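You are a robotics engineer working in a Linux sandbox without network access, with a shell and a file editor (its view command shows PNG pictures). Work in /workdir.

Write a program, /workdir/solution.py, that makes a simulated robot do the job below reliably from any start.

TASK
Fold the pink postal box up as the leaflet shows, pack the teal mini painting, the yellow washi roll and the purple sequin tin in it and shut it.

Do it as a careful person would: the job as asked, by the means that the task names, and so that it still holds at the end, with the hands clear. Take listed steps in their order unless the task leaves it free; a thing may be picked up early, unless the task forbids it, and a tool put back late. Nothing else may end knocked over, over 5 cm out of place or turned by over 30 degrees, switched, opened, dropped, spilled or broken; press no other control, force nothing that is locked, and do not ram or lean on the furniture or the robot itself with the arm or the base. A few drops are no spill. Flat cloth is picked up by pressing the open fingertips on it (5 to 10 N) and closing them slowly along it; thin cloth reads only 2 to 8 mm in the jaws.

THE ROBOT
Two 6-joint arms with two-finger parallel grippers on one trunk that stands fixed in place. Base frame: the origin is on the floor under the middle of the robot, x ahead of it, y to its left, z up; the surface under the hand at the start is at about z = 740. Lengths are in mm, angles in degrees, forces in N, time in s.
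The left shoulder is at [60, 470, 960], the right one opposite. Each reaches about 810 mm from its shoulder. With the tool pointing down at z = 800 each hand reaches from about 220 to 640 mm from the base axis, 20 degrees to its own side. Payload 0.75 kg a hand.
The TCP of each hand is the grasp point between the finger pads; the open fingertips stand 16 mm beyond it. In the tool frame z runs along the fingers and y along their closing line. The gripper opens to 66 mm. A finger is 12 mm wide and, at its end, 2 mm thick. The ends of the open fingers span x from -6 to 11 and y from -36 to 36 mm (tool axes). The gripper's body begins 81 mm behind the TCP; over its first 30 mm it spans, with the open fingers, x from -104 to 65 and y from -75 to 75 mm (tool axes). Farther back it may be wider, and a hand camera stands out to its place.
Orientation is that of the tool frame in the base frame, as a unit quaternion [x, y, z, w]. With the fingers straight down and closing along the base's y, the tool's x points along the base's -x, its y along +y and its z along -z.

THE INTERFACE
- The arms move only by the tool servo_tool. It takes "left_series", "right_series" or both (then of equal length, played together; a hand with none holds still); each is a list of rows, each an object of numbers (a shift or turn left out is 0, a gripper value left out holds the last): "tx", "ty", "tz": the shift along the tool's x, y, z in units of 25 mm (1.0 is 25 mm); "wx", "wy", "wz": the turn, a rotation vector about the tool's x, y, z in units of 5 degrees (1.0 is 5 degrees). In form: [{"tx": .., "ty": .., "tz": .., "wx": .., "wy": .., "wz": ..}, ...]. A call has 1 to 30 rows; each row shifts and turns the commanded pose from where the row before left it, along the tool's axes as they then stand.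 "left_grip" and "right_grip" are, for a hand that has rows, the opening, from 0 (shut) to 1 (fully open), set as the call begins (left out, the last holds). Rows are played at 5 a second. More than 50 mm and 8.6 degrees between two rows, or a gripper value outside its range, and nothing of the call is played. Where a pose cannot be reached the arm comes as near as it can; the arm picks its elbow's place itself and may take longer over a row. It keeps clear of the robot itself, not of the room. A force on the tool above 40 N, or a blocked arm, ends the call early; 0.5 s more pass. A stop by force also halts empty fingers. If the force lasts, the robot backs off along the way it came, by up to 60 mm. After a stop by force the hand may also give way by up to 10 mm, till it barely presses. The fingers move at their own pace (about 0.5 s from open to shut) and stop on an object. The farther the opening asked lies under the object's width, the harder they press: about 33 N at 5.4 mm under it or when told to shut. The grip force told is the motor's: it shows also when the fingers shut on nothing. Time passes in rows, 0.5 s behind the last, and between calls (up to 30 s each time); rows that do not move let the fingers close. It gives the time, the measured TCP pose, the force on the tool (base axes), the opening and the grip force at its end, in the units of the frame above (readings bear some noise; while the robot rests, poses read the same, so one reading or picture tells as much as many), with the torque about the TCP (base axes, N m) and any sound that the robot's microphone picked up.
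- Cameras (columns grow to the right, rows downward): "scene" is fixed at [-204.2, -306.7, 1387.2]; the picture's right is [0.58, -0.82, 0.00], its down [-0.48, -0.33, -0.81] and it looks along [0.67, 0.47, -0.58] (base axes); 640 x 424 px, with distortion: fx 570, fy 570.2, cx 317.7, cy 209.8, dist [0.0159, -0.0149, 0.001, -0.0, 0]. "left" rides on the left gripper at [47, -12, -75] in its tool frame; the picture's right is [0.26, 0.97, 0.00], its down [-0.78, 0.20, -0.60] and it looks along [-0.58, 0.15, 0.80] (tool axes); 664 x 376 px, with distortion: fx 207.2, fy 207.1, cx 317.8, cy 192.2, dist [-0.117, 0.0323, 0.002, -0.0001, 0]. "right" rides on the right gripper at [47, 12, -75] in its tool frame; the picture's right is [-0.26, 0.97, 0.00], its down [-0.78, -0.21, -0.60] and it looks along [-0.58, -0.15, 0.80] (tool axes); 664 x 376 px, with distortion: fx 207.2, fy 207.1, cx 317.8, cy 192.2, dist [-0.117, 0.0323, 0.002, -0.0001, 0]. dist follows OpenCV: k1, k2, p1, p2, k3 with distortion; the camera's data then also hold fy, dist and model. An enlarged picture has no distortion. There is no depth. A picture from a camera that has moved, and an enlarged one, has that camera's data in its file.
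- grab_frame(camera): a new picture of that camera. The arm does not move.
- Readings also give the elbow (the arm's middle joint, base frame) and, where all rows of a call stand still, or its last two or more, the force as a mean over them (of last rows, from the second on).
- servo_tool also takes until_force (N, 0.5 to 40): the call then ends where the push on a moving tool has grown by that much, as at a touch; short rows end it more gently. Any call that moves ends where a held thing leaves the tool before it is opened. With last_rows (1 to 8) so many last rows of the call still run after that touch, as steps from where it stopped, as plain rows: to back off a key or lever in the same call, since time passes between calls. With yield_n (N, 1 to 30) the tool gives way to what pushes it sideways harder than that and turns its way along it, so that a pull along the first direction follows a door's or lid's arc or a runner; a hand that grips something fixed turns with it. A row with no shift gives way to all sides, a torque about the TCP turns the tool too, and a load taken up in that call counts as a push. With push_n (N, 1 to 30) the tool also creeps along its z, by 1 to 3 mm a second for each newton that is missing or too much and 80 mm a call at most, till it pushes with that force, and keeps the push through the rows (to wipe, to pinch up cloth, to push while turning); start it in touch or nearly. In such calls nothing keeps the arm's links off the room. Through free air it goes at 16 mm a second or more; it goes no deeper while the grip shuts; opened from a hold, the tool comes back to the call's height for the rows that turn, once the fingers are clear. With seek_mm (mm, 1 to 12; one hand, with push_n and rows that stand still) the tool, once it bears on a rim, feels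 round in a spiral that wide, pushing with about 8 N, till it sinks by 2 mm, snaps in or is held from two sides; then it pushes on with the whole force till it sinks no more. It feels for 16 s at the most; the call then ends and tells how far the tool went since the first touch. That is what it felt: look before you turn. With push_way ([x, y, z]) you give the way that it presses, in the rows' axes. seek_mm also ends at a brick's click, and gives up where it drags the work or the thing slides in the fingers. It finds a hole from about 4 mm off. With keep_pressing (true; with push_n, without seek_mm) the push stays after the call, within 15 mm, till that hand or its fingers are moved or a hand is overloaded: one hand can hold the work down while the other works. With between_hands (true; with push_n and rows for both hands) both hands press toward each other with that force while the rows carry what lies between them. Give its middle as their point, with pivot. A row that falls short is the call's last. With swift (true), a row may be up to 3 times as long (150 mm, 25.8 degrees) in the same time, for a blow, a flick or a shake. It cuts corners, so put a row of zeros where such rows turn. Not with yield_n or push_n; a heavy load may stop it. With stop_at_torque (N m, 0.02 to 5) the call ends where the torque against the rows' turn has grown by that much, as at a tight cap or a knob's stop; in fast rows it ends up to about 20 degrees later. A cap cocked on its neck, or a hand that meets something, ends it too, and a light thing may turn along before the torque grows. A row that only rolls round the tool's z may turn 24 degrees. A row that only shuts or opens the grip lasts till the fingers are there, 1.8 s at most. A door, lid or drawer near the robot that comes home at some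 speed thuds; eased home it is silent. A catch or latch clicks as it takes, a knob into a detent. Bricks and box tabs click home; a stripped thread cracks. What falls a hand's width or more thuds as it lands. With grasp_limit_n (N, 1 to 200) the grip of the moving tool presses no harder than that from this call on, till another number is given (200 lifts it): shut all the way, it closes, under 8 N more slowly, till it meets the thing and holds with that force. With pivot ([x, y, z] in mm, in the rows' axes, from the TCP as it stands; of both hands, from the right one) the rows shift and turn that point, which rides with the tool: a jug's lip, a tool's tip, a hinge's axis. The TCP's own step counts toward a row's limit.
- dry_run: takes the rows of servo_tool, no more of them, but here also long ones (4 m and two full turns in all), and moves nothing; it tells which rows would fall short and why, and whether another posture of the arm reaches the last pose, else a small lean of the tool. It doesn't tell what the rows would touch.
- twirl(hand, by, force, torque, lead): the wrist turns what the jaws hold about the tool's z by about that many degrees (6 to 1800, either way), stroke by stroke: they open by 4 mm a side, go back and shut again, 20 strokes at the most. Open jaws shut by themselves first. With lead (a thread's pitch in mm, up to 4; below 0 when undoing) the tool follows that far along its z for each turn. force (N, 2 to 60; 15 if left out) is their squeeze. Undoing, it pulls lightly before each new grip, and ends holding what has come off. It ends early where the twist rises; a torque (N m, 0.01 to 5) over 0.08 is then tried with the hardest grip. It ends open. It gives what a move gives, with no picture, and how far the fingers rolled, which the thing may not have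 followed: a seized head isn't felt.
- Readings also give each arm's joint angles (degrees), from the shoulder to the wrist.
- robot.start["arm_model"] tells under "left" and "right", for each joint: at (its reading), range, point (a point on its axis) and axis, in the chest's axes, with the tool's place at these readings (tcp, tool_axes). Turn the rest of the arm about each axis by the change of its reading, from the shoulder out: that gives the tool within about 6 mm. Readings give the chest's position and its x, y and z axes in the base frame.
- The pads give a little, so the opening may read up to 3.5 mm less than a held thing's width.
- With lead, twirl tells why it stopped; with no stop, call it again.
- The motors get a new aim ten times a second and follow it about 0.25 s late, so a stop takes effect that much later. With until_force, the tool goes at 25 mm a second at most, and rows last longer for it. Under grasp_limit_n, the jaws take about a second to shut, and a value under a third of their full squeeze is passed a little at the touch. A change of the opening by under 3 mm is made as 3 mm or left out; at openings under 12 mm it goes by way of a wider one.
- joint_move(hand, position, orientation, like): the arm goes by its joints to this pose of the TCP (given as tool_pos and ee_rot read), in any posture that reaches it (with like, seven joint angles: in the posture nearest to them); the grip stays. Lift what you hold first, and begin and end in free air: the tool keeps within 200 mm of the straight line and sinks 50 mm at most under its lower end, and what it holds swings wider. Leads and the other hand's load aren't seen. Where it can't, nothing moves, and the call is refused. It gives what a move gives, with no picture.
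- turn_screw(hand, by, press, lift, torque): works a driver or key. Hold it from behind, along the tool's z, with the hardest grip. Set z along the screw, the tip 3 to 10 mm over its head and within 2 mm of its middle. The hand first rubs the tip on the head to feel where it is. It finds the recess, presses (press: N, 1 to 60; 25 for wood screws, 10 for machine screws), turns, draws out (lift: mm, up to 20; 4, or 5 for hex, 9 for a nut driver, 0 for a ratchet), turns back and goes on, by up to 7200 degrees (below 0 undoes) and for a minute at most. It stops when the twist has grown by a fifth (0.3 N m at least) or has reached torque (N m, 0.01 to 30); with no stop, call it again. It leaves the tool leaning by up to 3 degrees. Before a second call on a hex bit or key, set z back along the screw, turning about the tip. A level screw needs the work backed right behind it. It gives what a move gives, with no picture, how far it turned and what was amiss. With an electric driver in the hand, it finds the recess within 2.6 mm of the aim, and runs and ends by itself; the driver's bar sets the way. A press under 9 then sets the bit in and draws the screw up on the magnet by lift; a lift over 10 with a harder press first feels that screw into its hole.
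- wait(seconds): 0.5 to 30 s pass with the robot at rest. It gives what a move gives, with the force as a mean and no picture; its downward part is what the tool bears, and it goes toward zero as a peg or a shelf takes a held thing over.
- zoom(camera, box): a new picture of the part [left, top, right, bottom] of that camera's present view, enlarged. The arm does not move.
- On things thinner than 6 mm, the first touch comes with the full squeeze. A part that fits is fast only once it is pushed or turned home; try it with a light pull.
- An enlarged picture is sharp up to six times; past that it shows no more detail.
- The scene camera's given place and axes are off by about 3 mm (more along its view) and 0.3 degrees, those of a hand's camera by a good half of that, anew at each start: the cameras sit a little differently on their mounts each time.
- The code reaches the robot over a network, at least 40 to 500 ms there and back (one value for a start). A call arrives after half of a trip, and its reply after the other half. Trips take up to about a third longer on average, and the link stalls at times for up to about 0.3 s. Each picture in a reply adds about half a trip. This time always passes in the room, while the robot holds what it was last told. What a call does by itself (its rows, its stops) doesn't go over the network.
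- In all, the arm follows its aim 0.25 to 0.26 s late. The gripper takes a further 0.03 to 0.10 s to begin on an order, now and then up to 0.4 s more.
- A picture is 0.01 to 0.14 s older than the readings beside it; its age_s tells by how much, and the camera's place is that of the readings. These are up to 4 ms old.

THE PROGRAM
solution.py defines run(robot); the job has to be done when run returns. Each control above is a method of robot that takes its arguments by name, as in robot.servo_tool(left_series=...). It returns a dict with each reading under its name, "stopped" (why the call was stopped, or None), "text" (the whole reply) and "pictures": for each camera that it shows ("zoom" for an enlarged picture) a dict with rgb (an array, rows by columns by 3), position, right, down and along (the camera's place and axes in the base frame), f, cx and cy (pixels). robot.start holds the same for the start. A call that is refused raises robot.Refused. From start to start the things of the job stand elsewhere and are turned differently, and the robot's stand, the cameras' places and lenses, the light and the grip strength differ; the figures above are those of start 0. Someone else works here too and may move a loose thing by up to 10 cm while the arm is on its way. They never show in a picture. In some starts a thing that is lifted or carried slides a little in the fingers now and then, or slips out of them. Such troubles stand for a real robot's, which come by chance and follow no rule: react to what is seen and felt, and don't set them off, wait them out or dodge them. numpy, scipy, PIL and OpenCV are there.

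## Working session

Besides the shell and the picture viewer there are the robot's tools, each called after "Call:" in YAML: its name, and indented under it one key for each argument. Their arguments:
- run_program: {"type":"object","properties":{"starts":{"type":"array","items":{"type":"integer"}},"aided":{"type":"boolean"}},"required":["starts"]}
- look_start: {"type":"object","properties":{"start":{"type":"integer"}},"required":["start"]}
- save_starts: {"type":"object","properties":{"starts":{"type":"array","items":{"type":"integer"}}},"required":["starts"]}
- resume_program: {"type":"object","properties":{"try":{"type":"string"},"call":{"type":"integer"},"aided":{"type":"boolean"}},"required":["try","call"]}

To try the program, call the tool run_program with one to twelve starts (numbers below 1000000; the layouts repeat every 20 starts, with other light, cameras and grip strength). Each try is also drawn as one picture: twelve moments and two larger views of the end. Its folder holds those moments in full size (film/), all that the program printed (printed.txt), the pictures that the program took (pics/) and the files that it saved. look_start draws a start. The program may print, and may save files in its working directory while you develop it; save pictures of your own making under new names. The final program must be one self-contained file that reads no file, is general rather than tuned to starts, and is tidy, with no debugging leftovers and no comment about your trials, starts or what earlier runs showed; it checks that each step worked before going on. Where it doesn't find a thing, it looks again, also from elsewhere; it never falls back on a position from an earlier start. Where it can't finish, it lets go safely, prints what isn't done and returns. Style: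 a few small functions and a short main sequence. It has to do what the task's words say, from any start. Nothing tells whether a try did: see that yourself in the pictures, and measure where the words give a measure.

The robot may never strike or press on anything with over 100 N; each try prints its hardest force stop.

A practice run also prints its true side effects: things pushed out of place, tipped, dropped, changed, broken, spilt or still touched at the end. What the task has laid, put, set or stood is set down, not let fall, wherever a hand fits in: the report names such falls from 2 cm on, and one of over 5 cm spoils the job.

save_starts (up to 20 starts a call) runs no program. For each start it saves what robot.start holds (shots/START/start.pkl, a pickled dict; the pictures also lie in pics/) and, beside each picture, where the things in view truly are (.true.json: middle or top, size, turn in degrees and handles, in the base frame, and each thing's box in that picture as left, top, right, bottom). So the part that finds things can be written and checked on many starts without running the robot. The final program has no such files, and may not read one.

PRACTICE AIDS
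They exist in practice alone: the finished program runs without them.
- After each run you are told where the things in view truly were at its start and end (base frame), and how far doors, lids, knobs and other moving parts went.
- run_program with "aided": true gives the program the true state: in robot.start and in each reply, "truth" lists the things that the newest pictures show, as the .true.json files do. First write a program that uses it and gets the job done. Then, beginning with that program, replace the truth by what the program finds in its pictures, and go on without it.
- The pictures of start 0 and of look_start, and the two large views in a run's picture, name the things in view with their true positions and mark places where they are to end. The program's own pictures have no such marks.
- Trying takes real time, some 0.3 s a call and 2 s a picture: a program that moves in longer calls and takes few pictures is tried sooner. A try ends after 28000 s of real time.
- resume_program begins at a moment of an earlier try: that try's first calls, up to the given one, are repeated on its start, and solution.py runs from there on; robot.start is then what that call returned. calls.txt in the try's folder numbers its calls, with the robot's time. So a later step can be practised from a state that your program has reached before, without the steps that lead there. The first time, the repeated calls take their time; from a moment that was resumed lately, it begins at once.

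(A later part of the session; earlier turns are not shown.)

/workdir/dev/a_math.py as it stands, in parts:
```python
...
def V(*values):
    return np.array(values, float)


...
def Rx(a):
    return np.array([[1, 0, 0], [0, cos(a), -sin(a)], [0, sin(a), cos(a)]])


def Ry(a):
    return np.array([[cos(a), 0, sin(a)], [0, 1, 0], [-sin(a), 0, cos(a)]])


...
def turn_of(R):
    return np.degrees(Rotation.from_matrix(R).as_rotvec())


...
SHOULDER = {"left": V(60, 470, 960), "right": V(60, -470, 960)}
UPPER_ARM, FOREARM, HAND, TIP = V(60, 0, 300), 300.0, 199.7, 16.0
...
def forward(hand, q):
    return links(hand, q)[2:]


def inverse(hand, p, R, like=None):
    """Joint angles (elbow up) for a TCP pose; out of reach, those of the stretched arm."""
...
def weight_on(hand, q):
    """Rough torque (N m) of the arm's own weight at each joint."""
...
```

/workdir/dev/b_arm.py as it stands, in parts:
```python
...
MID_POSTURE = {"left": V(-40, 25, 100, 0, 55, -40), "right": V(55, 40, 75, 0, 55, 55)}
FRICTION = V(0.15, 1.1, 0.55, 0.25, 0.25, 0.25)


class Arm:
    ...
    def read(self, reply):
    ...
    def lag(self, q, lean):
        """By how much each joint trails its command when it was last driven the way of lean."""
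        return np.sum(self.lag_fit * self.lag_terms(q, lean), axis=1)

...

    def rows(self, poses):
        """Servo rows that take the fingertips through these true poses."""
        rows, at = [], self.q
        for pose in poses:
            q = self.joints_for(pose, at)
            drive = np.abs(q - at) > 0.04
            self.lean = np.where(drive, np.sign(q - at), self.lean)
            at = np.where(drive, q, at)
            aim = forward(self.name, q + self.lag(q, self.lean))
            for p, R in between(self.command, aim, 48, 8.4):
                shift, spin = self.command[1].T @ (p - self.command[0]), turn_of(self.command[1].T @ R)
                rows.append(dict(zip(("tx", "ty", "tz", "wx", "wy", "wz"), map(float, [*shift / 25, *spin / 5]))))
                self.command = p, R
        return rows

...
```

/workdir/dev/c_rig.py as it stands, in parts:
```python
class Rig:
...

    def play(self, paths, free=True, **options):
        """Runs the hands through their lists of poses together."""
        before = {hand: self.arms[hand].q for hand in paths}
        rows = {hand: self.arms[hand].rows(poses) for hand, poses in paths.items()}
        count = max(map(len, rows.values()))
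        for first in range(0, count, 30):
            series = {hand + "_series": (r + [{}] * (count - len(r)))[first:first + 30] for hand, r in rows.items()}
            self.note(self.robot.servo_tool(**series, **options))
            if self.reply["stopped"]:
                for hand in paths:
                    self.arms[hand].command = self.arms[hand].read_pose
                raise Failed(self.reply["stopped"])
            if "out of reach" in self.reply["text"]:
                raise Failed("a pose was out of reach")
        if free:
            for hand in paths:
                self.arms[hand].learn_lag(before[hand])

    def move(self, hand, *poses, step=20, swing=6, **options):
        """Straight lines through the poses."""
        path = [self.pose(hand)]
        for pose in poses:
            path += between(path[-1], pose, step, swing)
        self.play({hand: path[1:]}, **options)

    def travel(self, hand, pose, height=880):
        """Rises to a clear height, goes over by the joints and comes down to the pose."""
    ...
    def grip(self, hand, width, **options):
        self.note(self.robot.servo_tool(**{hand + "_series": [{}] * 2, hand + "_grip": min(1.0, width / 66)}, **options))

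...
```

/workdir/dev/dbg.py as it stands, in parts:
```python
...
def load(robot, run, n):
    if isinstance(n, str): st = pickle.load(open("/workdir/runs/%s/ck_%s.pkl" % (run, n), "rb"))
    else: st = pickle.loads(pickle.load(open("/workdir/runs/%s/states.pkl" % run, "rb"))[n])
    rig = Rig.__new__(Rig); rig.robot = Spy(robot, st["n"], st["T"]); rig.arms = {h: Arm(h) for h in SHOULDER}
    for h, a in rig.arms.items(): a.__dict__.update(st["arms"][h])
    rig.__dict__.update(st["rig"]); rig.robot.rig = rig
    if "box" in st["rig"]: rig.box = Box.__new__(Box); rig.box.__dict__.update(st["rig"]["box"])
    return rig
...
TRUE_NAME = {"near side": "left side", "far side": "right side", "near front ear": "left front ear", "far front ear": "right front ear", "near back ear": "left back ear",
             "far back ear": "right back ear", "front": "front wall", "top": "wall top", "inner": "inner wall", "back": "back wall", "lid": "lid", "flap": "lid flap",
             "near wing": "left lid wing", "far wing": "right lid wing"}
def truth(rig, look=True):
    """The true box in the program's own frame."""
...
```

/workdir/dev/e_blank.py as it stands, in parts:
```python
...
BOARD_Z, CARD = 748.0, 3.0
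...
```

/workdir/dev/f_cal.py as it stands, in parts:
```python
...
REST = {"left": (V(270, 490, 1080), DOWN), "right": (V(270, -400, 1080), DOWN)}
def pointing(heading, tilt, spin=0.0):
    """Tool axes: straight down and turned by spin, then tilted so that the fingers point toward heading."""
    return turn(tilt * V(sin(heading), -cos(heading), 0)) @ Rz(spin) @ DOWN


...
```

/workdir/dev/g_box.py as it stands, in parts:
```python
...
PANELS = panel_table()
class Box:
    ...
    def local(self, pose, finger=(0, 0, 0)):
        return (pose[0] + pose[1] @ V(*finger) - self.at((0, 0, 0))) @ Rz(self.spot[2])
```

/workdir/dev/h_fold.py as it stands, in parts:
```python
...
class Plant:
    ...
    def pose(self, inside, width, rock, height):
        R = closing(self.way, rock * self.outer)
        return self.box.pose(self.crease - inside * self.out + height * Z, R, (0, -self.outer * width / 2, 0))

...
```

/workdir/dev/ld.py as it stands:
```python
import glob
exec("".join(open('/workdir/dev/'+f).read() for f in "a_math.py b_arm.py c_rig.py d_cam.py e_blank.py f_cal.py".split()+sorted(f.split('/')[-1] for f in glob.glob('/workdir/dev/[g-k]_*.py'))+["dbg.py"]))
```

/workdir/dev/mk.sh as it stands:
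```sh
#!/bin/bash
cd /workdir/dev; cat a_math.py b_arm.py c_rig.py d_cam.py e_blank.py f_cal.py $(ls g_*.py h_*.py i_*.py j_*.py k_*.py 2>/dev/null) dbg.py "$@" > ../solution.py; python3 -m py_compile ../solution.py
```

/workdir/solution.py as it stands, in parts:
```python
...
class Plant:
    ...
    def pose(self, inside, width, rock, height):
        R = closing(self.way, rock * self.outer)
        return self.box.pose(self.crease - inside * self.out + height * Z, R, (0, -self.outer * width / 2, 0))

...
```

Call:
resume_program:
  try: "025_start8"
  call: 43
  aided: true

```text
start 8: the program ran to its end; ended at 109 s after 14 calls; force stops 1, the hardest at 58 N; side effects: order box lid is still touched; picture: runs/026_start8/film.png
truly, at the start (base frame, mm): pink postal box middle [405.0, 254.0, 749.0], turned 0.0 degrees; teal mini painting middle [356.0, -155.0, 756.0], turned -39.0 degrees; pink postal box inside top [405.0, 256.0, 751.0], turned 0.0 degrees; yellow washi roll middle [383.0, -64.0, 756.0], turned -38.0 degrees; purple sequin tin middle [522.0, -116.0, 756.0], turned -164.0 degrees; pink postal box left side middle [299.0, 254.0, 749.0], turned to -0.0 degrees (shut 90.0, open 0.0); parcel project board middle [390.0, 261.0, 744.0], turned -90.0 degrees; pink postal box left front ear middle [300.0, 161.0, 749.0], turned to -0.0 degrees (shut 90.0, open 0.0); pink postal box front wall middle [406.0, 153.0, 749.0], turned to -0.0 degrees (shut 90.0, open 0.0); pink postal box wall top middle [406.0, 114.0, 749.0], turned to 0.0 degrees (shut 90.0, open 0.0); pink postal box inner wall middle [407.0, 76.0, 749.0], turned to 0.0 degrees (shut 90.0, open 0.0); pink postal box left back ear middle [298.0, 346.0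, 749.0], turned to 0.0 degrees (shut 90.0, open 0.0); pink postal box back wall middle [405.0, 356.0, 749.0], turned to -0.0 degrees (shut 90.0, open 0.0); pink postal box right side middle [512.0, 255.0, 749.0], turned to -0.0 degrees (shut 90.0, open 0.0); pink postal box right front ear middle [513.0, 163.0, 749.0], turned to -0.0 degrees (shut 90.0, open 0.0); pink postal box right back ear middle [511.0, 348.0, 749.0], turned to 0.0 degrees (shut 90.0, open 0.0)
truly, at the end (base frame, mm): pink postal box middle [396.0, 254.0, 749.0], turned 0.0 degrees; teal mini painting middle [356.0, -155.0, 756.0], turned -39.0 degrees; pink postal box inside top [396.0, 256.0, 751.0], turned 0.0 degrees; yellow washi roll middle [383.0, -64.0, 756.0], turned -38.0 degrees; purple sequin tin middle [522.0, -116.0, 756.0], turned -164.0 degrees; pink postal box left lid wing middle [305.0, 456.0, 750.0], turned to 1.0 degrees (shut 90.0, open 0.0); pink postal box lid middle [397.0, 452.0, 749.0], turned to 0.0 degrees (shut 90.0, open 0.0); pink postal box lid flap middle [398.0, 542.0, 759.0], turned to 19.1 degrees (shut 90.0, open 0.0); pink postal box left back ear middle [290.0, 347.0, 749.0], turned to 0.0 degrees (shut 90.0, open 0.0); pink postal box back wall middle [397.0, 356.0, 749.0], turned to -0.0 degrees (shut 90.0, open 0.0); pink postal box right lid wing middle [489.0, 455.0, 749.0], turned to 0.0 degrees (shut 90.0, open 0.0); pink postal box left side middle [289.0, 255.0, 749.0], turned to 0.0 degrees (shut 90.0, open 0.0); parcel project board middle [391.0, 261.0, 744.0], turned -90.0 degrees; pink postal box right back ear middle [503.0, 346.0, 749.0], turned to 0.0 degrees (shut 90.0, open 0.0); pink postal box right side middle [503.0, 253.0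, 749.0], turned to 0.0 degrees (shut 90.0, open 0.0); pink postal box left front ear middle [289.0, 162.0, 750.0], turned to 0.3 degrees (shut 90.0, open 0.0)
truly, parts that move: pink postal box left side turns from 90 (shut) to 0 (open) degrees: -0 at the start, -0 to -0 on the way, 0 at the end; pink postal box left front ear turns from 90 (shut) to 0 (open) degrees: -0 at the start, -0 to 0.3 on the way, 0.3 at the end; pink postal box front wall turns from 90 (shut) to 0 (open) degrees: -0 at the start, -0 to 0.1 on the way, 0.1 at the end; pink postal box wall top turns from 90 (shut) to 0 (open) degrees: 0 at the start, 0 to 0 on the way, 0 at the end; pink postal box inner wall turns from 90 (shut) to 0 (open) degrees: 0 at the start, 0 to 0 on the way, 0 at the end; pink postal box left back ear turns from 90 (shut) to 0 (open) degrees: 0 at the start, 0 to 0 on the way, 0 at the end; pink postal box back wall turns from 90 (shut) to 0 (open) degrees: -0 at the start, -0 to -0 on the way, -0 at the end; pink postal box right side turns from 90 (shut) to 0 (open) degrees: -0 at the start, -0 to -0 on the way, 0 at the end
[45] in w66 | 406 254 749 y0 t0 |  [  0.6 255.    2.6] [11.  6. -1.]
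[46] press w66 | 406 254 749 y0 t0 |  [  1.9 254.7   2. ] [-19.  -2.  30.]
[47] shut w66 | 406 254 749 y0 t0 |  [  2.1 254.8   2. ] [-22.  -6.  29.]
[48] rock 3 w66 | 406 254 749 y0 t0 | flap=6 [  2.4 254.8   2.1] [ 2.  2. 18.]
[49] rock 10 w65 | 406 254 749 y0 t0 | flap=13 [  2.4 255.    2.5] [ 3.  2. 11.]
[50] rock 25 w64 | 406 254 749 y0 t0 | flap=29 [  2.7 255.2   2.5] [-21.  -1.  26.]
[51] rock 45 w60 | 407 254 749 y0 t0 | flap=48 [  4.  258.5   3.4] [-14.   4.  20.]
[53] rest w66 | 396 254 750 y0 t0 | flap=19 [  6.4 263.7  48.8] [12. -2. -6.]
[56] in w64 | 396 254 749 y0 t0 | flap=19 [-66.4 219.9   2.1] [-28.  -1.  28.]
  File "solution.py", line 274, in move
    self.play({hand: path[1:]}, **options)
    ~~~~~~~~~^^^^^^^^^^^^^^^^^^^^^^^^^^^^^
  File "solution.py", line 710, in play_saved
    STATES[self.robot.n] = state_of(self); return _play(self, *a, **k)
                                                  ~~~~~^^^^^^^^^^^^^^^
  File "solution.py", line 262, in play
    raise Failed(self.reply["stopped"])
<run_path>.Failed: stopped in row 4 (left hand): the force on the tool passed its limit at 58 N (the readings are from after the stop); the commanded pose is now the measured one

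END call 57 real 60 s
```

```bash
cd /workdir/dev; cat > t10.py <<'E'
exec(open('ld.py').read())
np.set_printoptions(precision=2)
def jac(h,q):
    p,R=forward(h,q); J=[]
    for j in range(6):
        d=np.zeros(6); d[j]=0.01; p2,R2=forward(h,q+d); J.append(np.r_[(p2-p)/1000/np.radians(.01),turn_of(R2@R.T)/.01])
    return np.array(J).T
for runs in (("025_start8","026_start8"),("021_start9","023_start9"),("016_start12","019_start12")):
  A=[];b=[];info=[]
  for r in runs:
    S=pickle.load(open(f'../runs/{r}/states.pkl','rb'))
    for n in sorted(S):
        st=pickle.loads(S[n])
        for h in("left",):
            a=st["arms"][h]
            if a["command"] is None: continue
            e=np.radians(inverse(h,*a["command"],a["q"])-a["q"])
            if np.abs(e).max()>0.15 or (info and np.allclose(info[-1][2],np.degrees(e),atol=.02)): continue
            M=np.linalg.inv(jac(h,a["q"]).T)[:3]
            A.append(np.c_[-M*e,-M]); b.append(a["force"]); info.append((r,n,np.degrees(e)))
  AA=np.vstack(A);bb=np.concatenate(b)
  x=least_squares(lambda x:AA@x-bb,np.zeros(12),loss="soft_l1").x
  print(len(A),x,np.median(np.abs(AA@x-bb)),np.std(AA@x-bb)); print(a["lag_fit"].T)
  if "026_start8" in runs:
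    for i in range(-12,0): print(info[i],b[i],A[i]@x)
E
python3 t10.py; tail -5 ../runs/026_start8/calls.txt | cut -c1-300
```

```text
38 [ 91.57  97.18 197.42  77.55 -18.41   1.59   1.56   1.6    1.05  -1.31   0.06  -1.66] 1.4779489990776928 5.410887557800347
[[ 0.13 -0.8  -0.21  0.18 -0.12 -0.32]
 [ 0.   -0.07  0.03 -0.11 -0.02  0.  ]
 [ 0.11  0.78  0.54  0.04  0.32  0.21]
 [ 0.   -0.01  0.01  0.    0.    0.  ]]
('026_start8', 45, array([-0.55, -1.27,  0.34, -0.12, -0.41, -0.44])) [11.1  6.2 -1.2] [ 8.68  5.07 -2.25]
('026_start8', 46, array([-0.01,  1.55, -1.1 , -0.18, -1.13, -0.65])) [-19.1  -1.8  29.6] [-20.19  -4.82  10.19]
('026_start8', 47, array([ 0.18,  1.46, -0.97,  0.18, -1.26, -1.7 ])) [-22.4  -5.5  29. ] [-18.11  -5.19   9.41]
('026_start8', 48, array([-0.14,  0.07,  0.09,  0.35, -0.67, -1.78])) [ 1.7  2.2 18.1] [1.3  1.41 4.31]
('026_start8', 49, array([-0.06,  0.12,  0.13, -0.  ,  0.03, -1.22])) [ 3.4  2.4 11.2] [2.81 0.95 5.89]
('026_start8', 50, array([ 0.17,  1.33, -0.7 ,  0.12, -0.84, -1.62])) [-21.2  -1.   25.7] [-12.02  -0.01  12.42]
('026_start8', 51, array([-0.34,  1.12, -0.67, -0.05, -0.59, -0.64])) [-13.9   3.5  19.8] [-8.86  3.82 12.59]
('026_start8', 52, array([ 0.44, -2.17,  0.22, -0.68, -0.07,  0.79])) [12.3 -2.  -5.6] [12.25 -2.59 -4.1 ]
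('026_start8', 54, array([-0.  ,  4.78,  0.51, -0.09, -5.18,  0.1 ])) [ 4.  -0.2  5.3] [-13.91  -0.47  32.65]
('026_start8', 55, array([ 0.1 ,  0.31,  0.23,  0.44, -0.36, -0.51])) [ 5.7 -0.3  6.4] [1.93 0.07 7.73]
('026_start8', 56, array([ 0.07,  0.94, -1.42, -0.01, -0.71, -0.15])) [-28.5  -1.3  27.6] [-20.04  -0.99  11.44]
('026_start8', 57, array([0., 0., 0., 0., 0., 0.])) [-5.9 -0.2  8.1] [0.69 0.49 6.25]
106 [ 62.69 127.77 162.16 -21.25  18.78  11.7    2.11   2.12   0.16  -2.46  -0.67  -2.28] 2.1682595551559767 5.2893010757683205
[[-0.04 -1.31 -0.22  0.12 -0.09 -0.23]
 [ 0.   -0.09 -0.14 -0.29 -0.04  0.  ]
 [ 0.16  1.2   0.55  0.18  0.36  0.2 ]
 [ 0.    0.04 -0.01  0.    0.    0.  ]]
76 [ 228.23   67.1   -28.55 -264.61   13.79   42.22   -2.15    1.76   -0.11    0.58    0.12    1.57] 3.0498388386432556 6.174404676049323
[[ 0.01 -1.04 -1.25 -0.15  0.77  0.11]
 [ 0.    0.12 -0.73  0.   -0.38  0.  ]
 [ 0.16  1.25  0.94  0.14  0.56  0.1 ]
 [ 0.    0.09  0.1   0.    0.    0.  ]]
53 97.9 s grab_frame
54 104.6 s servo_tool
55 105.4 s servo_tool
56 107.2 s servo_tool
57 108.6 s servo_tool
```

```bash
cd /workdir/dev; cat > e20.py <<'E'
FROM=("025_start8",43)
def trial(rig):
    D=[]; box=rig.box
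    def rec(h,l):
        a=rig.arms[h]; D.append((h,l,a.q,a.command,a.force,V(*rig.reply[h+"_wrist_torque"]),a.lean.copy(),box.local(rig.pose(h)),a.lag(a.q,0*a.lean))); pickle.dump(D,open("D.pkl","wb"))
    for h,pl in(("left",[((-40,200),pointing(0,0,-90)),((50,0),pointing(0,0,0)),((40,-150),pointing(-60,20,-60))]),("right",[((0,-180),pointing(80,30,90)),((-30,-90),pointing(70,45,70))])):
        rig.grip(h,0)
        for (x,y),R in pl:
            P=lambda dx,dy,z:box.pose((x+dx,y+dy,z),R)
            rig.travel(h,P(0,0,25),830); rec(h,"free")
            for d in((15,0,25),(0,15,25),(0,0,40),(0,0,12)): rig.move(h,P(*d),step=8); rec(h,"free")
            for z in(4,1,-2,-5,-8):
                rig.play({h:[P(0,0,z)]},free=False); rec(h,"z%d"%z)
                if np.linalg.norm(rig.arms[h].force)>27: break
            rig.move(h,P(0,0,25),step=6)
        rig.travel(h,REST[h])
E
./mk.sh e20.py
```

```text
(no output)
```

Call:
resume_program:
  try: "025_start8"
  call: 43

```text
start 8: the program ran to its end; ended at 176 s after 59 calls; force stops 0; side effects: none; picture: runs/027_start8/film.png
truly, at the start (base frame, mm): pink postal box middle [405.0, 254.0, 749.0], turned 0.0 degrees; teal mini painting middle [356.0, -155.0, 756.0], turned -39.0 degrees; pink postal box inside top [405.0, 256.0, 751.0], turned 0.0 degrees; yellow washi roll middle [383.0, -64.0, 756.0], turned -38.0 degrees; purple sequin tin middle [522.0, -116.0, 756.0], turned -164.0 degrees; pink postal box left side middle [299.0, 254.0, 749.0], turned to -0.0 degrees (shut 90.0, open 0.0); parcel project board middle [390.0, 261.0, 744.0], turned -90.0 degrees; pink postal box left front ear middle [300.0, 161.0, 749.0], turned to -0.0 degrees (shut 90.0, open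 0.0); pink postal box front wall middle [406.0, 153.0, 749.0], turned to -0.0 degrees (shut 90.0, open 0.0); pink postal box wall top middle [406.0, 114.0, 749.0], turned to 0.0 degrees (shut 90.0, open 0.0); pink postal box inner wall middle [407.0, 76.0, 749.0], turned to 0.0 degrees (shut 90.0, open 0.0); pink postal box left back ear middle [298.0, 346.0, 749.0], turned to 0.0 degrees (shut 90.0, open 0.0); pink postal box back wall middle [405.0, 356.0, 749.0], turned to -0.0 degrees (shut 90.0, open 0.0); pink postal box right side middle [512.0, 255.0, 749.0], turned to -0.0 degrees (shut 90.0, open 0.0); pink postal box right front ear middle [513.0, 163.0, 749.0], turned to -0.0 degrees (shut 90.0, open 0.0); pink postal box right back ear middle [511.0, 348.0, 749.0], turned to 0.0 degrees (shut 90.0, open 0.0)
truly, at the end (base frame, mm): pink postal box middle [407.0, 254.0, 749.0], turned 1.0 degrees; teal mini painting middle [356.0, -155.0, 756.0], turned -39.0 degrees; pink postal box inside top [407.0, 256.0, 751.0], turned 1.0 degrees; yellow washi roll middle [383.0, -64.0, 756.0], turned -38.0 degrees; purple sequin tin middle [522.0, -116.0, 756.0], turned -164.0 degrees; pink postal box left lid wing middle [313.0, 454.0, 750.0], turned to 0.2 degrees (shut 90.0, open 0.0); pink postal box lid middle [405.0, 452.0, 749.0], turned to -0.0 degrees (shut 90.0, open 0.0); pink postal box lid flap middle [404.0, 544.0, 750.0], turned to 0.0 degrees (shut 90.0, open 0.0); pink postal box left back ear middle [299.0, 346.0, 750.0], turned to 0.0 degrees (shut 90.0, open 0.0); pink postal box back wall middle [406.0, 356.0, 749.0], turned to 0.0 degrees (shut 90.0, open 0.0); pink postal box right lid wing middle [497.0, 456.0, 749.0], turned to 0.0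 degrees (shut 90.0, open 0.0); pink postal box left side middle [300.0, 253.0, 750.0], turned to 0.0 degrees (shut 90.0, open 0.0); parcel project board middle [390.0, 261.0, 744.0], turned -90.0 degrees; pink postal box right back ear middle [512.0, 348.0, 750.0], turned to 0.0 degrees (shut 90.0, open 0.0)
truly, parts that move: pink postal box left side turns from 90 (shut) to 0 (open) degrees: -0 at the start, -0 to -0 on the way, 0 at the end; pink postal box left front ear turns from 90 (shut) to 0 (open) degrees: -0 at the start, -0 to -0 on the way, 0 at the end; pink postal box front wall turns from 90 (shut) to 0 (open) degrees: -0 at the start, -0 to -0 on the way, 0 at the end; pink postal box wall top turns from 90 (shut) to 0 (open) degrees: 0 at the start, -0.2 to 0.1 on the way, 0.1 at the end; pink postal box inner wall turns from 90 (shut) to 0 (open) degrees: 0 at the start, 0 to 0.3 on the way, 0.1 at the end; pink postal box left back ear turns from 90 (shut) to 0 (open) degrees: 0 at the start, 0 to 0 on the way, 0 at the end; pink postal box back wall turns from 90 (shut) to 0 (open) degrees: -0 at the start, -0 to -0 on the way, 0 at the end; pink postal box right side turns from 90 (shut) to 0 (open) degrees: -0 at the start, -0 to -0 on the way, 0 at the end
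END call 102 real 54 s
```

```bash
cd /workdir/dev; cat > t11.py <<'E'
exec(open('ld.py').read())
np.set_printoptions(precision=2)
def jac(h,q):
    p,R=forward(h,q); J=[]
    for j in range(6):
        d=np.zeros(6); d[j]=0.01; p2,R2=forward(h,q+d); J.append(np.r_[(p2-p)/1000/np.radians(.01),turn_of(R2@R.T)/.01])
    return np.array(J).T
D=pickle.load(open('../runs/027_start8/D.pkl','rb'))
for hand in("left","right"):
    E=[];T=[]
    for h,l,q,c,f,t,lean,loc,bias in D:
        if h!=hand: continue
        e=inverse(h,*c,q)-q; tau=-jac(h,q).T@np.r_[f,t]; E.append(e-bias);T.append(tau)
        if l!="free": print(h,l,loc.round(1),f.round(),(e-bias).round(2),tau.round(1),lean)
    E=np.array(E);T=np.array(T)
    for j in range(6):
        k=np.polyfit(np.radians(E[:,j]),T[:,j],1); print(j,k,np.std(T[:,j]-np.polyval(k,np.radians(E[:,j]))).round(2),T[:,j].std().round(2))
E
python3 t11.py
```

```text
left z4 [-39.8 199.6   4.3] [5. 1. 5.] [-0.09  0.98  0.45 -0.14 -0.22  0.24] [-0.2  2.2  2.8 -0.1  0.7 -0. ] [-1.  1.  1. -1. -1.  1.]
left z1 [-39.6 199.8   2.6] [ 2. -2. 12.] [ 0.12  1.19  0.51  0.31 -0.49 -0.43] [ 0.5  3.7  2.3  0.1 -0.1 -0.1] [ 1.  1.  1.  1. -1. -1.]
left z-2 [-39.4 200.    2.3] [-1.  0. 25.] [ 0.03  1.7   0.49  0.46 -0.91 -0.65] [ 0.1  7.   2.9 -0.1 -0.7 -0.1] [ 1.  1.  1.  1. -1. -1.]
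left z-5 [-39.1 200.1   2.1] [-4.  2. 37.] [-0.2   2.3   0.34  0.3  -1.11 -0.48] [-0.5  9.9  3.2 -0.2 -1.4  0. ] [-1.  1.  1.  1. -1. -1.]
left z4 [49.4 -0.2  2.7] [ 2. -2.  5.] [ 0.19  0.92  0.58 -0.05 -0.37  0.1 ] [0.2 2.7 2.1 0.1 0.3 0. ] [ 1.  1.  1. -1. -1.  1.]
left z1 [49.8 -0.3  2.2] [ 4. -2.  9.] [ 0.22  1.27  0.5   0.04 -0.43 -0.03] [ 0.1  4.6  3.5  0.1  0.5 -0. ] [ 1.  1.  1.  1. -1.  1.]
left z-2 [49.9 -0.3  2.2] [ 1. -0. 12.] [ 0.21  1.64  0.53 -0.19 -0.83 -0.14] [-0.2  5.4  2.8 -0.  -0.3 -0. ] [ 1.  1.  1. -1. -1. -1.]
left z-5 [50.  -0.3  2.1] [-8.  4. 19.] [ 0.2   1.99  0.55 -0.19 -1.21 -0.15] [ 0.1  6.6  0.5  0.  -2.1 -0.1] [ 1.  1.  1. -1. -1. -1.]
left z-8 [50.1 -0.3  2. ] [-8.  4. 22.] [ 0.22  2.4   0.47 -0.26 -1.43 -0.09] [ 0.1  7.5  0.6 -0.  -2.5 -0.1] [ 1.  1.  1. -1. -1. -1.]
left z4 [  39.3 -150.5    5.5] [-12.  10.   6.] [ 0.29  1.3  -0.41 -0.33 -0.56  0.56] [ 0.6  0.2 -4.3 -0.1 -2.8 -0. ] [ 1.  1. -1. -1. -1.  1.]
left z1 [  40.8 -151.6    5.2] [-0. -0. 12.] [ 0.15  1.58  0.45  0.45 -0.21 -0.43] [ 0.2  6.4  3.4  0.2  0.6 -0. ] [ 1.  1.  1. -1. -1.  1.]
left z-2 [  41.  -151.7    5.3] [-13.  10.  13.] [ 0.27  1.96 -0.49 -0.19 -0.54  0.52] [ 0.5  3.3 -2.9 -0.1 -2.7  0. ] [ 1.  1. -1.  1. -1. -1.]
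left z-5 [  41.6 -152.1    5. ] [-17.  14.  17.] [ 0.16  2.27 -0.53  0.13 -0.63  0.06] [ 1.   4.2 -4.  -0.1 -3.7 -0. ] [ 1.  1. -1. -1. -1.  1.]
0 [109.16  -0.04] 0.29 0.43
1 [145.47   0.1 ] 2.04 3.48
2 [395.62  -0.59] 1.15 3.31
3 [ 8.71 -0.02] 0.14 0.14
4 [52.4  -0.12] 1.67 1.72
5 [ 0.89 -0.02] 0.05 0.05
right z4 [   1.4 -179.5    6.8] [-11. -16.   7.] [ 0.18  1.55  0.    0.57 -0.66 -0.58] [-0.1  0.6 -3.8  0.3 -3.1  0. ] [ 1.  1. -1.  1. -1. -1.]
right z1 [   2.3 -177.6    6.4] [4. 2. 7.] [ 0.11  1.77  0.6   0.4  -0.04 -0.27] [ 1.3  5.   3.5 -0.2  1.  -0. ] [ 1.  1.  1.  1. -1. -1.]
right z-2 [   2.5 -177.2    6.3] [ 3.  2. 10.] [ 0.09  2.08  0.54  0.52 -0.13 -0.5 ] [ 1.   6.3  4.  -0.2  0.9  0. ] [ 1.  1.  1.  1. -1. -1.]
right z-5 [   2.9 -176.5    6.3] [-2. -4. 12.] [-0.16  2.31  0.62  0.39 -0.34 -0.37] [ 0.3  6.8  2.8 -0.3 -0.1 -0. ] [-1.  1.  1.  1. -1. -1.]
right z-8 [   3.  -176.3    6.2] [ -7. -11.  16.] [-0.19  2.68  0.47  0.55 -0.38 -0.7 ] [-0.2  7.   1.  -0.2 -1.5  0. ] [-1.  1.  1.  1. -1. -1.]
right z4 [-29.1 -88.6   9.3] [-11. -15.   9.] [-0.12  2.01 -0.97 -1.35  0.53  1.23] [-2.1  2.7 -1.7 -0.1 -1.8 -0. ] [-1.  1. -1. -1. -1.  1.]
right z1 [-28.3 -86.6   9.1] [-12. -16.  10.] [-0.1   1.95 -0.37 -1.54  0.73  1.3 ] [-2.   3.6 -1.1 -0.1 -1.2  0. ] [-1.  1. -1. -1.  1.  1.]
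right z-2 [-28.6 -85.4   9.1] [-10. -17.  11.] [ 0.11  2.16 -0.22 -0.79  0.53  0.49] [-0.9  4.1 -0.8 -0.  -1.   0. ] [ 1.  1. -1. -1.  1.  1.]
right z-5 [-26.9 -85.9   8.7] [ 1.  0. 10.] [-0.2   2.46  0.7   0.92  0.48 -1.15] [ 0.3  6.6  3.9 -0.2  1.1 -0.1] [-1.  1.  1. -1.  1.  1.]
right z-8 [-27.3 -85.2   8.8] [-6. -7. 13.] [-0.18  2.8   0.47  0.2   0.5  -0.4 ] [-1.7  7.3  2.7 -0.3  0.3 -0. ] [-1.  1.  1.  1.  1. -1.]
0 [79.21 -0.49] 1.02 1.04
1 [111.63  -0.34] 2.11 2.99
2 [314.12  -0.57] 1.96 3.3
3 [-0.45 -0.05] 0.16 0.16
4 [17.17 -0.86] 1.94 1.94
5 [-0.01  0.  ] 0.04 0.04
```

```bash
cd /workdir/dev; cat > t12.py <<'E'
exec(open('t11.py').read().split("for hand")[0])
for hand in("left","right"):
  for mode in("pos","three","full"):
    A=[];b=[]
    for h,l,q,c,f,t,lean,loc,bias in D:
        if h!=hand: continue
        e=np.radians(inverse(h,*c,q)-q); J=jac(h,q)
        M={"pos":lambda:np.linalg.pinv(J[:3].T),"three":lambda:np.c_[np.linalg.inv(J[:3,:3].T),np.zeros((3,3))],"full":lambda:np.linalg.inv(J.T)[:3]}[mode]()
        A.append(np.c_[-M*e,-M,-M*weight_on(h,q)]); b.append(f)
    A=np.vstack(A);b=np.concatenate(b); x=np.linalg.lstsq(A,b,rcond=1e-6)[0]
    print(hand,mode,x,np.std(A@x-b).round(2))
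for d in D[:30]: print(d[1],d[4],d[5],(inverse(d[0],*d[3],d[2])-d[2]).round(2))
E
python3 t12.py
```

```text
left pos [123.78 129.51 492.15 -27.96 332.97   0.     1.15   3.89  -0.73  -3.52   9.5   -0.     0.     0.21  -0.47  16.34  11.63   0.  ] 2.69
left three [ 92.57 159.65 240.87  -0.     0.     0.    -0.08   2.23   1.39   0.     0.     0.     0.     0.09   0.2    0.     0.     0.  ] 3.83
left full [ 133.37  157.16  188.74 -281.72   88.97   16.     22.82    2.49    2.31  -42.46    0.88  -22.51    0.      0.03   -0.26  259.02  -18.88    0.  ] 2.95
right pos [  93.98  184.87  296.93  727.34   86.94    0.      2.81  -32.55   68.11  -60.77  -11.89   -0.     -0.      3.5   -16.02 -250.06   10.16    0.  ] 3.62
right three [117.87 149.4  186.41  -0.    -0.    -0.    -0.41  47.09  37.54   0.     0.     0.     0.    -4.47  -9.33   0.     0.     0.  ] 4.21
right full [ 152.05  153.34  132.33  169.62  -62.34 -154.53   17.72   43.83   48.58  -17.57    8.47  -20.93    0.     -3.88  -11.61   13.58   -7.82    0.  ] 2.78
free [4.4 0.  5.1] [ 0.02  0.28 -0.12] [-0.13  0.33  0.02 -0.22 -0.24  0.01]
free [-12.2   0.1   1.5] [-0.06 -0.31  0.04] [ 0.08  0.06 -0.81  0.33  0.17 -0.54]
free [12.6 -1.3 -5.6] [-0.08  0.3   0.07] [ 0.18 -1.67  0.21  0.09 -0.2   0.11]
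free [-2.8  0.8 -9. ] [-0.04 -0.3   0.05] [-0.14 -1.71 -0.65 -0.04  0.05 -0.08]
free [3.9 1.1 5.1] [ 0.04  0.36 -0.07] [-0.14  0.17  0.35 -0.43 -0.49  0.3 ]
z4 [5.3 0.6 4.9] [ 0.03  0.31 -0.06] [-0.08  0.22  0.19 -0.31 -0.34  0.2 ]
z1 [ 1.8 -1.5 12.2] [ 0.07  0.37 -0.07] [ 0.13  0.43  0.25  0.14 -0.61 -0.47]
z-2 [-0.8  0.  24.8] [ 0.14  0.44 -0.08] [ 0.04  0.94  0.23  0.29 -1.03 -0.68]
z-5 [-3.8  1.8 36.6] [ 0.16  0.57 -0.01] [-0.19  1.54  0.08  0.13 -1.24 -0.51]
free [ 3.7 -1.5  4.9] [ 0.15  0.22 -0.03] [-0.1   0.19 -0.41 -0.24  0.1  -0.04]
free [-15.9   6.9   1.2] [-0.04 -0.3  -0.03] [ 0.16  0.06 -1.31  0.01  0.39  0.03]
free [14.9 -7.9 -5.3] [0.08 0.29 0.08] [ 0.18 -2.13 -0.09  0.28  0.01 -0.18]
free [-2.   2.4 -8. ] [-0.2  -0.24  0.03] [-0.19 -2.35 -0.86  0.12  0.06 -0.16]
free [ 5.  -1.7  4. ] [0.15 0.32 0.01] [-0.09  0.02 -0.07  0.01 -0.26  0.12]
z4 [ 2.4 -1.9  5.3] [0.14 0.26 0.  ] [ 0.21 -0.16  0.01 -0.12 -0.31  0.08]
z1 [ 3.9 -2.3  9.2] [ 0.2   0.33 -0.04] [ 0.24  0.2  -0.08 -0.03 -0.37 -0.05]
z-2 [ 1.4 -0.2 12.5] [ 0.23  0.44 -0.06] [ 0.23  0.56 -0.05 -0.25 -0.77 -0.16]
z-5 [-7.8  4.2 19. ] [ 0.08  0.25 -0.08] [ 0.22  0.92 -0.03 -0.25 -1.14 -0.17]
z-8 [-8.1  4.3 22. ] [ 0.28  0.56 -0.12] [ 0.24  1.33 -0.11 -0.32 -1.37 -0.11]
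free [ 4.8 -2.8  4.4] [ 0.22  0.19 -0.09] [-0.04 -0.15  0.11  0.26 -0.51 -0.4 ]
free [-13.1   8.8   3. ] [-0.17 -0.16  0.09] [ 0.28 -0.15 -0.81  0.15 -0.2  -0.1 ]
free [ 12.1 -10.3  -6.3] [ 0.15  0.25 -0.11] [ 0.3  -2.4   0.18 -0.3  -0.45  0.44]
free [-2.6  3.2 -8. ] [-0.19 -0.26  0.07] [-0.1  -2.35 -1.06  0.05  0.27 -0.07]
free [ 3.  -1.5  4.3] [ 0.25  0.24 -0.1 ] [-0.05 -0.07 -0.11  0.19 -0.11  0.03]
z4 [-11.8   9.5   6.5] [ 0.17  0.31 -0.08] [ 0.36  0.06 -0.85 -0.3  -0.68  0.5 ]
z1 [-0.2 -0.1 12.3] [ 0.08  0.05 -0.04] [ 0.23  0.34  0.02  0.48 -0.33 -0.5 ]
z-2 [-12.6  10.4  13.1] [ 0.31  0.34 -0.06] [ 0.35  0.72 -0.92 -0.16 -0.65  0.46]
z-5 [-17.2  13.5  16.9] [ 0.37  0.42 -0.12] [ 0.23  1.03 -0.97  0.16 -0.75 -0.01]
free [1.6 2.4 4.5] [-0.27  0.18  0.12] [ 0.17 -0.19 -0.26 -0.3  -0.21  0.4 ]
free [-15.5 -18.6   3.3] [ 0.26 -0.16 -0.17] [-0.1  -0.37 -0.8  -0.12 -0.01 -0.22]
```

```bash
cd /workdir/dev; cat > h_fold.py <<'E'


def closing(way, lean=0.0, tilt=0.0):
    """Tool axes: fingers down with y along way, then the tips swung by lean toward y and by tilt toward x."""
    return np.column_stack([np.cross(way, -Z), way, -Z]) @ Rx(-lean) @ Ry(tilt)


def pressing(hand, pose, force):
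    """The pose, lowered so far that the soft arm presses down with about that force."""
    radius = np.linalg.norm((pose[0] - SHOULDER[hand])[:2])
    return pose[0] - Z * force * radius ** 2 / 220e3, pose[1]


class Plant:
    """A hand with one fingertip planted beside a crease, so that the other finger can work the panel."""

    def __init__(self, rig, hand, name, along, way):
        self.rig, self.hand, self.box, self.way, self.name = rig, hand, rig.box, way, name
        _, crease, self.out, outline = PANELS[name]
        self.crease = V(*crease, CARD) + along * np.abs(np.cross(self.out, Z))
        self.length = max((np.array(outline) - crease) @ self.out[:2])
        self.outer = way @ self.out

    def pose(self, inside, width, rock, height=0, force=0):
        R = closing(self.way, rock * self.outer)
        pose = self.box.pose(self.crease - inside * self.out + height * Z, R, (0, -self.outer * width / 2, 0))
        return pressing(self.hand, pose, force)

    def tip(self):
        """How far inside the crease and how high above the card the planted fingertip is."""
        at = self.box.local(self.rig.pose(self.hand), (0, -self.outer * self.rig.arms[self.hand].width / 2, 0)) - self.crease
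        return -at @ self.out, at[2]

    def tell(self, label):
        w = self.rig.arms[self.hand].width
        o = self.box.local(self.rig.pose(self.hand), (0, self.outer * w / 2, 0))[2] - CARD
        tell(self.rig, label + " w%.1f in %.1f z %.1f outer z %.1f %s" % (w, *self.tip(), o, self.rig.arms[self.hand].force.round()))

    def play(self, poses, width=None, **options):
        if width is not None:
            options[self.hand + "_grip"] = width / 66
        self.rig.play({self.hand: poses}, free=False, **options)

    def lift(self, angle=55, lean=-1.2, squeeze=5, press=12):
        inside = 66 - self.length - 5
        self.rig.travel(self.hand, self.pose(inside, 66, lean, 6), 840)
        self.play([self.pose(inside, 66, lean, 2), self.pose(inside, 66, lean, -1, 4)]); self.tell("touch")
        self.crease[2] += self.tip()[1]
        self.play([self.pose(inside + s, 66, lean, 0, 3) for s in (2, 4, 6, 8, 10)]); self.tell("in")
        inside = self.tip()[0]
        self.play([self.pose(inside, 66, lean, 0, press)] * 2); self.tell("press")
        self.play([self.pose(inside, 66, lean, 0, press)] * 3, 0, grasp_limit_n=squeeze); self.tell("shut")
        self.play([self.pose(inside, 65, a, 0, press) for a in np.linspace(lean, 12, 9)[1:]]); self.tell("rock")
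        if self.rig.robot.T[TRUE_NAME[self.name]]["now"] < 2: angle = 12
        self.play([self.pose(inside, 65, a, 0, press) for a in np.linspace(12, angle, 11)[1:]]); self.tell("rock")
        self.play([self.pose(inside, 66, angle, 0, press)] * 3 + [self.pose(inside-2, 66, angle, 8), self.pose(inside - 10, 66, angle, 50)], 66, grasp_limit_n=200)
E
cat > e21.py <<'E'
FROM=("025_start8",43)
def trial(rig):
    for name,along,way in(("far side",20,X),("near side",20,X),("far wing",220,X),("near wing",220,X)):
        p=Plant(rig,"left",name,along,way); p.lift(); rig.box=truth(rig); tell(rig,"rest")
E
./mk.sh e21.py
```

```text
(no output)
```

Call:
resume_program:
  try: "025_start8"
  call: 43
  aided: true

```text
start 8: the program ran to its end; ended at 90 s after 4 calls; force stops 1, the hardest at 40 N; side effects: order box right side is still touched; picture: runs/028_start8/film.png
truly, at the start (base frame, mm): pink postal box middle [405.0, 254.0, 749.0], turned 0.0 degrees; teal mini painting middle [356.0, -155.0, 756.0], turned -39.0 degrees; pink postal box inside top [405.0, 256.0, 751.0], turned 0.0 degrees; yellow washi roll middle [383.0, -64.0, 756.0], turned -38.0 degrees; purple sequin tin middle [522.0, -116.0, 756.0], turned -164.0 degrees; pink postal box left side middle [299.0, 254.0, 749.0], turned to -0.0 degrees (shut 90.0, open 0.0); parcel project board middle [390.0, 261.0, 744.0], turned -90.0 degrees; pink postal box left front ear middle [300.0, 161.0, 749.0], turned to -0.0 degrees (shut 90.0, open 0.0); pink postal box front wall middle [406.0, 153.0, 749.0], turned to -0.0 degrees (shut 90.0, open 0.0); pink postal box wall top middle [406.0, 114.0, 749.0], turned to 0.0 degrees (shut 90.0, open 0.0); pink postal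 box inner wall middle [407.0, 76.0, 749.0], turned to 0.0 degrees (shut 90.0, open 0.0); pink postal box left back ear middle [298.0, 346.0, 749.0], turned to 0.0 degrees (shut 90.0, open 0.0); pink postal box back wall middle [405.0, 356.0, 749.0], turned to -0.0 degrees (shut 90.0, open 0.0); pink postal box right side middle [512.0, 255.0, 749.0], turned to -0.0 degrees (shut 90.0, open 0.0); pink postal box right front ear middle [513.0, 163.0, 749.0], turned to -0.0 degrees (shut 90.0, open 0.0); pink postal box right back ear middle [511.0, 348.0, 749.0], turned to 0.0 degrees (shut 90.0, open 0.0)
truly, at the end (base frame, mm): pink postal box middle [405.0, 255.0, 749.0], turned 0.0 degrees; teal mini painting middle [356.0, -155.0, 756.0], turned -39.0 degrees; pink postal box inside top [405.0, 256.0, 751.0], turned 0.0 degrees; yellow washi roll middle [383.0, -64.0, 756.0], turned -38.0 degrees; purple sequin tin middle [522.0, -116.0, 756.0], turned -164.0 degrees; pink postal box right side middle [512.0, 255.0, 749.0], turned to 0.0 degrees (shut 90.0, open 0.0); pink postal box right back ear middle [511.0, 348.0, 749.0], turned to 0.0 degrees (shut 90.0, open 0.0); pink postal box right front ear middle [512.0, 163.0, 749.0], turned to 0.0 degrees (shut 90.0, open 0.0); parcel project board middle [390.0, 261.0, 744.0], turned -90.0 degrees; pink postal box back wall middle [405.0, 356.0, 749.0], turned to 0.0 degrees (shut 90.0, open 0.0); pink postal box front wall middle [406.0, 153.0, 749.0], turned to 0.0 degrees (shut 90.0, open 0.0); pink postal box right lid wing middle [496.0, 457.0, 749.0], turned to 0.0 degrees (shut 90.0, open 0.0); pink postal box wall top middle [406.0, 114.0, 749.0], turned to -0.0 degrees (shut 90.0, open 0.0); pink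 postal box lid middle [404.0, 453.0, 749.0], turned to -0.0 degrees (shut 90.0, open 0.0); pink postal box left side middle [299.0, 254.0, 749.0], turned to -0.0 degrees (shut 90.0, open 0.0); pink postal box inner wall middle [406.0, 76.0, 749.0], turned to -0.0 degrees (shut 90.0, open 0.0)
truly, parts that move: pink postal box left side turns from 90 (shut) to 0 (open) degrees: -0 at the start, -0 to -0 on the way, -0 at the end; pink postal box left front ear turns from 90 (shut) to 0 (open) degrees: -0 at the start, -0 to -0 on the way, -0 at the end; pink postal box front wall turns from 90 (shut) to 0 (open) degrees: -0 at the start, -0 to -0 on the way, 0 at the end; pink postal box wall top turns from 90 (shut) to 0 (open) degrees: 0 at the start, 0 to 0 on the way, -0 at the end; pink postal box inner wall turns from 90 (shut) to 0 (open) degrees: 0 at the start, 0 to 0 on the way, -0 at the end; pink postal box left back ear turns from 90 (shut) to 0 (open) degrees: 0 at the start, 0 to 0 on the way, 0 at the end; pink postal box back wall turns from 90 (shut) to 0 (open) degrees: -0 at the start, -0 to -0 on the way, 0 at the end; pink postal box right side turns from 90 (shut) to 0 (open) degrees: -0 at the start, -0 to -0 on the way, 0 at the end
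[45] touch w65.9 in -9.2 z -1.0 outer z -1.9 [ 9. -5. 16.] | 405 254 749 y0 t0 | 
[46] in w65.4 in -4.6 z 0.4 outer z -0.9 [20. -6. -0.] | 405 255 749 y0 t0 | 
  File "solution.py", line 625, in play
    self.rig.play({self.hand: poses}, free=False, **options)
    ~~~~~~~~~~~~~^^^^^^^^^^^^^^^^^^^^^^^^^^^^^^^^^^^^^^^^^^^
  File "solution.py", line 721, in play_saved
    STATES[self.robot.n] = state_of(self); return _play(self, *a, **k)
                                                  ~~~~~^^^^^^^^^^^^^^^
  File "solution.py", line 262, in play
    raise Failed(self.reply["stopped"])
<run_path>.Failed: stopped in row 2 (left hand): the force on the tool passed its limit at 40 N (the readings are from after the stop); the commanded pose is now the measured one

END call 47 real 8 s
```

```bash
cd /workdir/dev; python3 - <<'E'
s=open('b_arm.py').read()
s=s.replace('''FRICTION = V(0.15, 1.1, 0.55, 0.25, 0.25, 0.25)
''','''FRICTION = V(0.15, 1.1, 0.55, 0.25, 0.25, 0.25)
STIFFNESS = V(130, 200, 240, 60, 100, 30)
''')
s=s.replace('''    def rows(self, poses):
        """Servo rows that take the fingertips through these true poses."""''','''    def rows(self, poses, press=0):
        """Servo rows that take the fingertips through these true poses, pressing down with press newtons."""''')
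s=s.replace('''            self.lean = np.where(drive, np.sign(q - at), self.lean)
''','''            torque = press * press_torques(self.name, q)
            self.lean = np.where(drive, np.sign(q - at), np.where(np.abs(torque) > 0.3, np.sign(torque), self.lean))
''')
s=s.replace("q + self.lag(q, self.lean))\n            for","q + self.lag(q, self.lean) + np.degrees(torque / STIFFNESS))\n            for")
open('b_arm.py','w').write(s)
s=open('a_math.py').read()
s+='''

def press_torques(hand, q):
    """Torque (N m) at each joint for each newton that the fingertips press down."""
    def height(q):
        p, R = forward(hand, q)
        return (p[2] + TIP * R[2, 2]) / 1000

    return V(*[height(q) - height(q + 0.01 * step) for step in np.eye(6)]) / np.radians(0.01)
'''
open('a_math.py','w').write(s)
s=open('c_rig.py').read()
s=s.replace("def play(self, paths, free=True, **options)","def play(self, paths, free=True, press=0, **options)").replace(".rows(poses) for",".rows(poses, press) for")
open('c_rig.py','w').write(s)
s=open('h_fold.py').read()
a=s.index("def pressing"); b=s.index("class Plant")
s=s[:a]+s[b:]
s=s.replace(", force=0):","):").replace("        pose = self.box.pose(","        return self.box.pose(").replace("        return pressing(self.hand, pose, force)\n","")
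s=s[:s.index("    def lift")]+'''    def plant(self, inside, rock, press):
        self.rig.travel(self.hand, self.pose(inside, 66, rock, 6), 840)
        self.play([self.pose(inside, 66, rock, h) for h in (3, 0, -2)]); self.tell("touch")
        self.play([self.rig.pose(self.hand)] * 2, press=press); self.tell("press")
        self.crease[2] += self.tip()[1]
        return self.tip()[0]

    def lift(self, angle=55, lean=-1.6, squeeze=5, press=10):
        inside = self.plant(66 - self.length - 2.5, lean, press)
        self.play([self.pose(inside, 63.5, lean)] * 3, 0, grasp_limit_n=squeeze, press=press); self.tell("shut")
        self.play([self.pose(inside, 63.5, a) for a in np.linspace(lean, 12, 9)[1:]], press=press); self.tell("rock")
        if self.rig.robot.T[TRUE_NAME[self.name]]["now"] < 2: angle = 12
        self.play([self.pose(inside, 63.5, a) for a in np.linspace(12, angle, 11)[1:]], press=press); self.tell("rock")
        self.play([self.pose(inside, 66, angle)] * 3 + [self.pose(inside-2, 66, angle, 8), self.pose(inside - 10, 66, angle, 50)], 66, grasp_limit_n=200)
'''
open('h_fold.py','w').write(s)
E
./mk.sh e21.py
```

```text
(no output)
```

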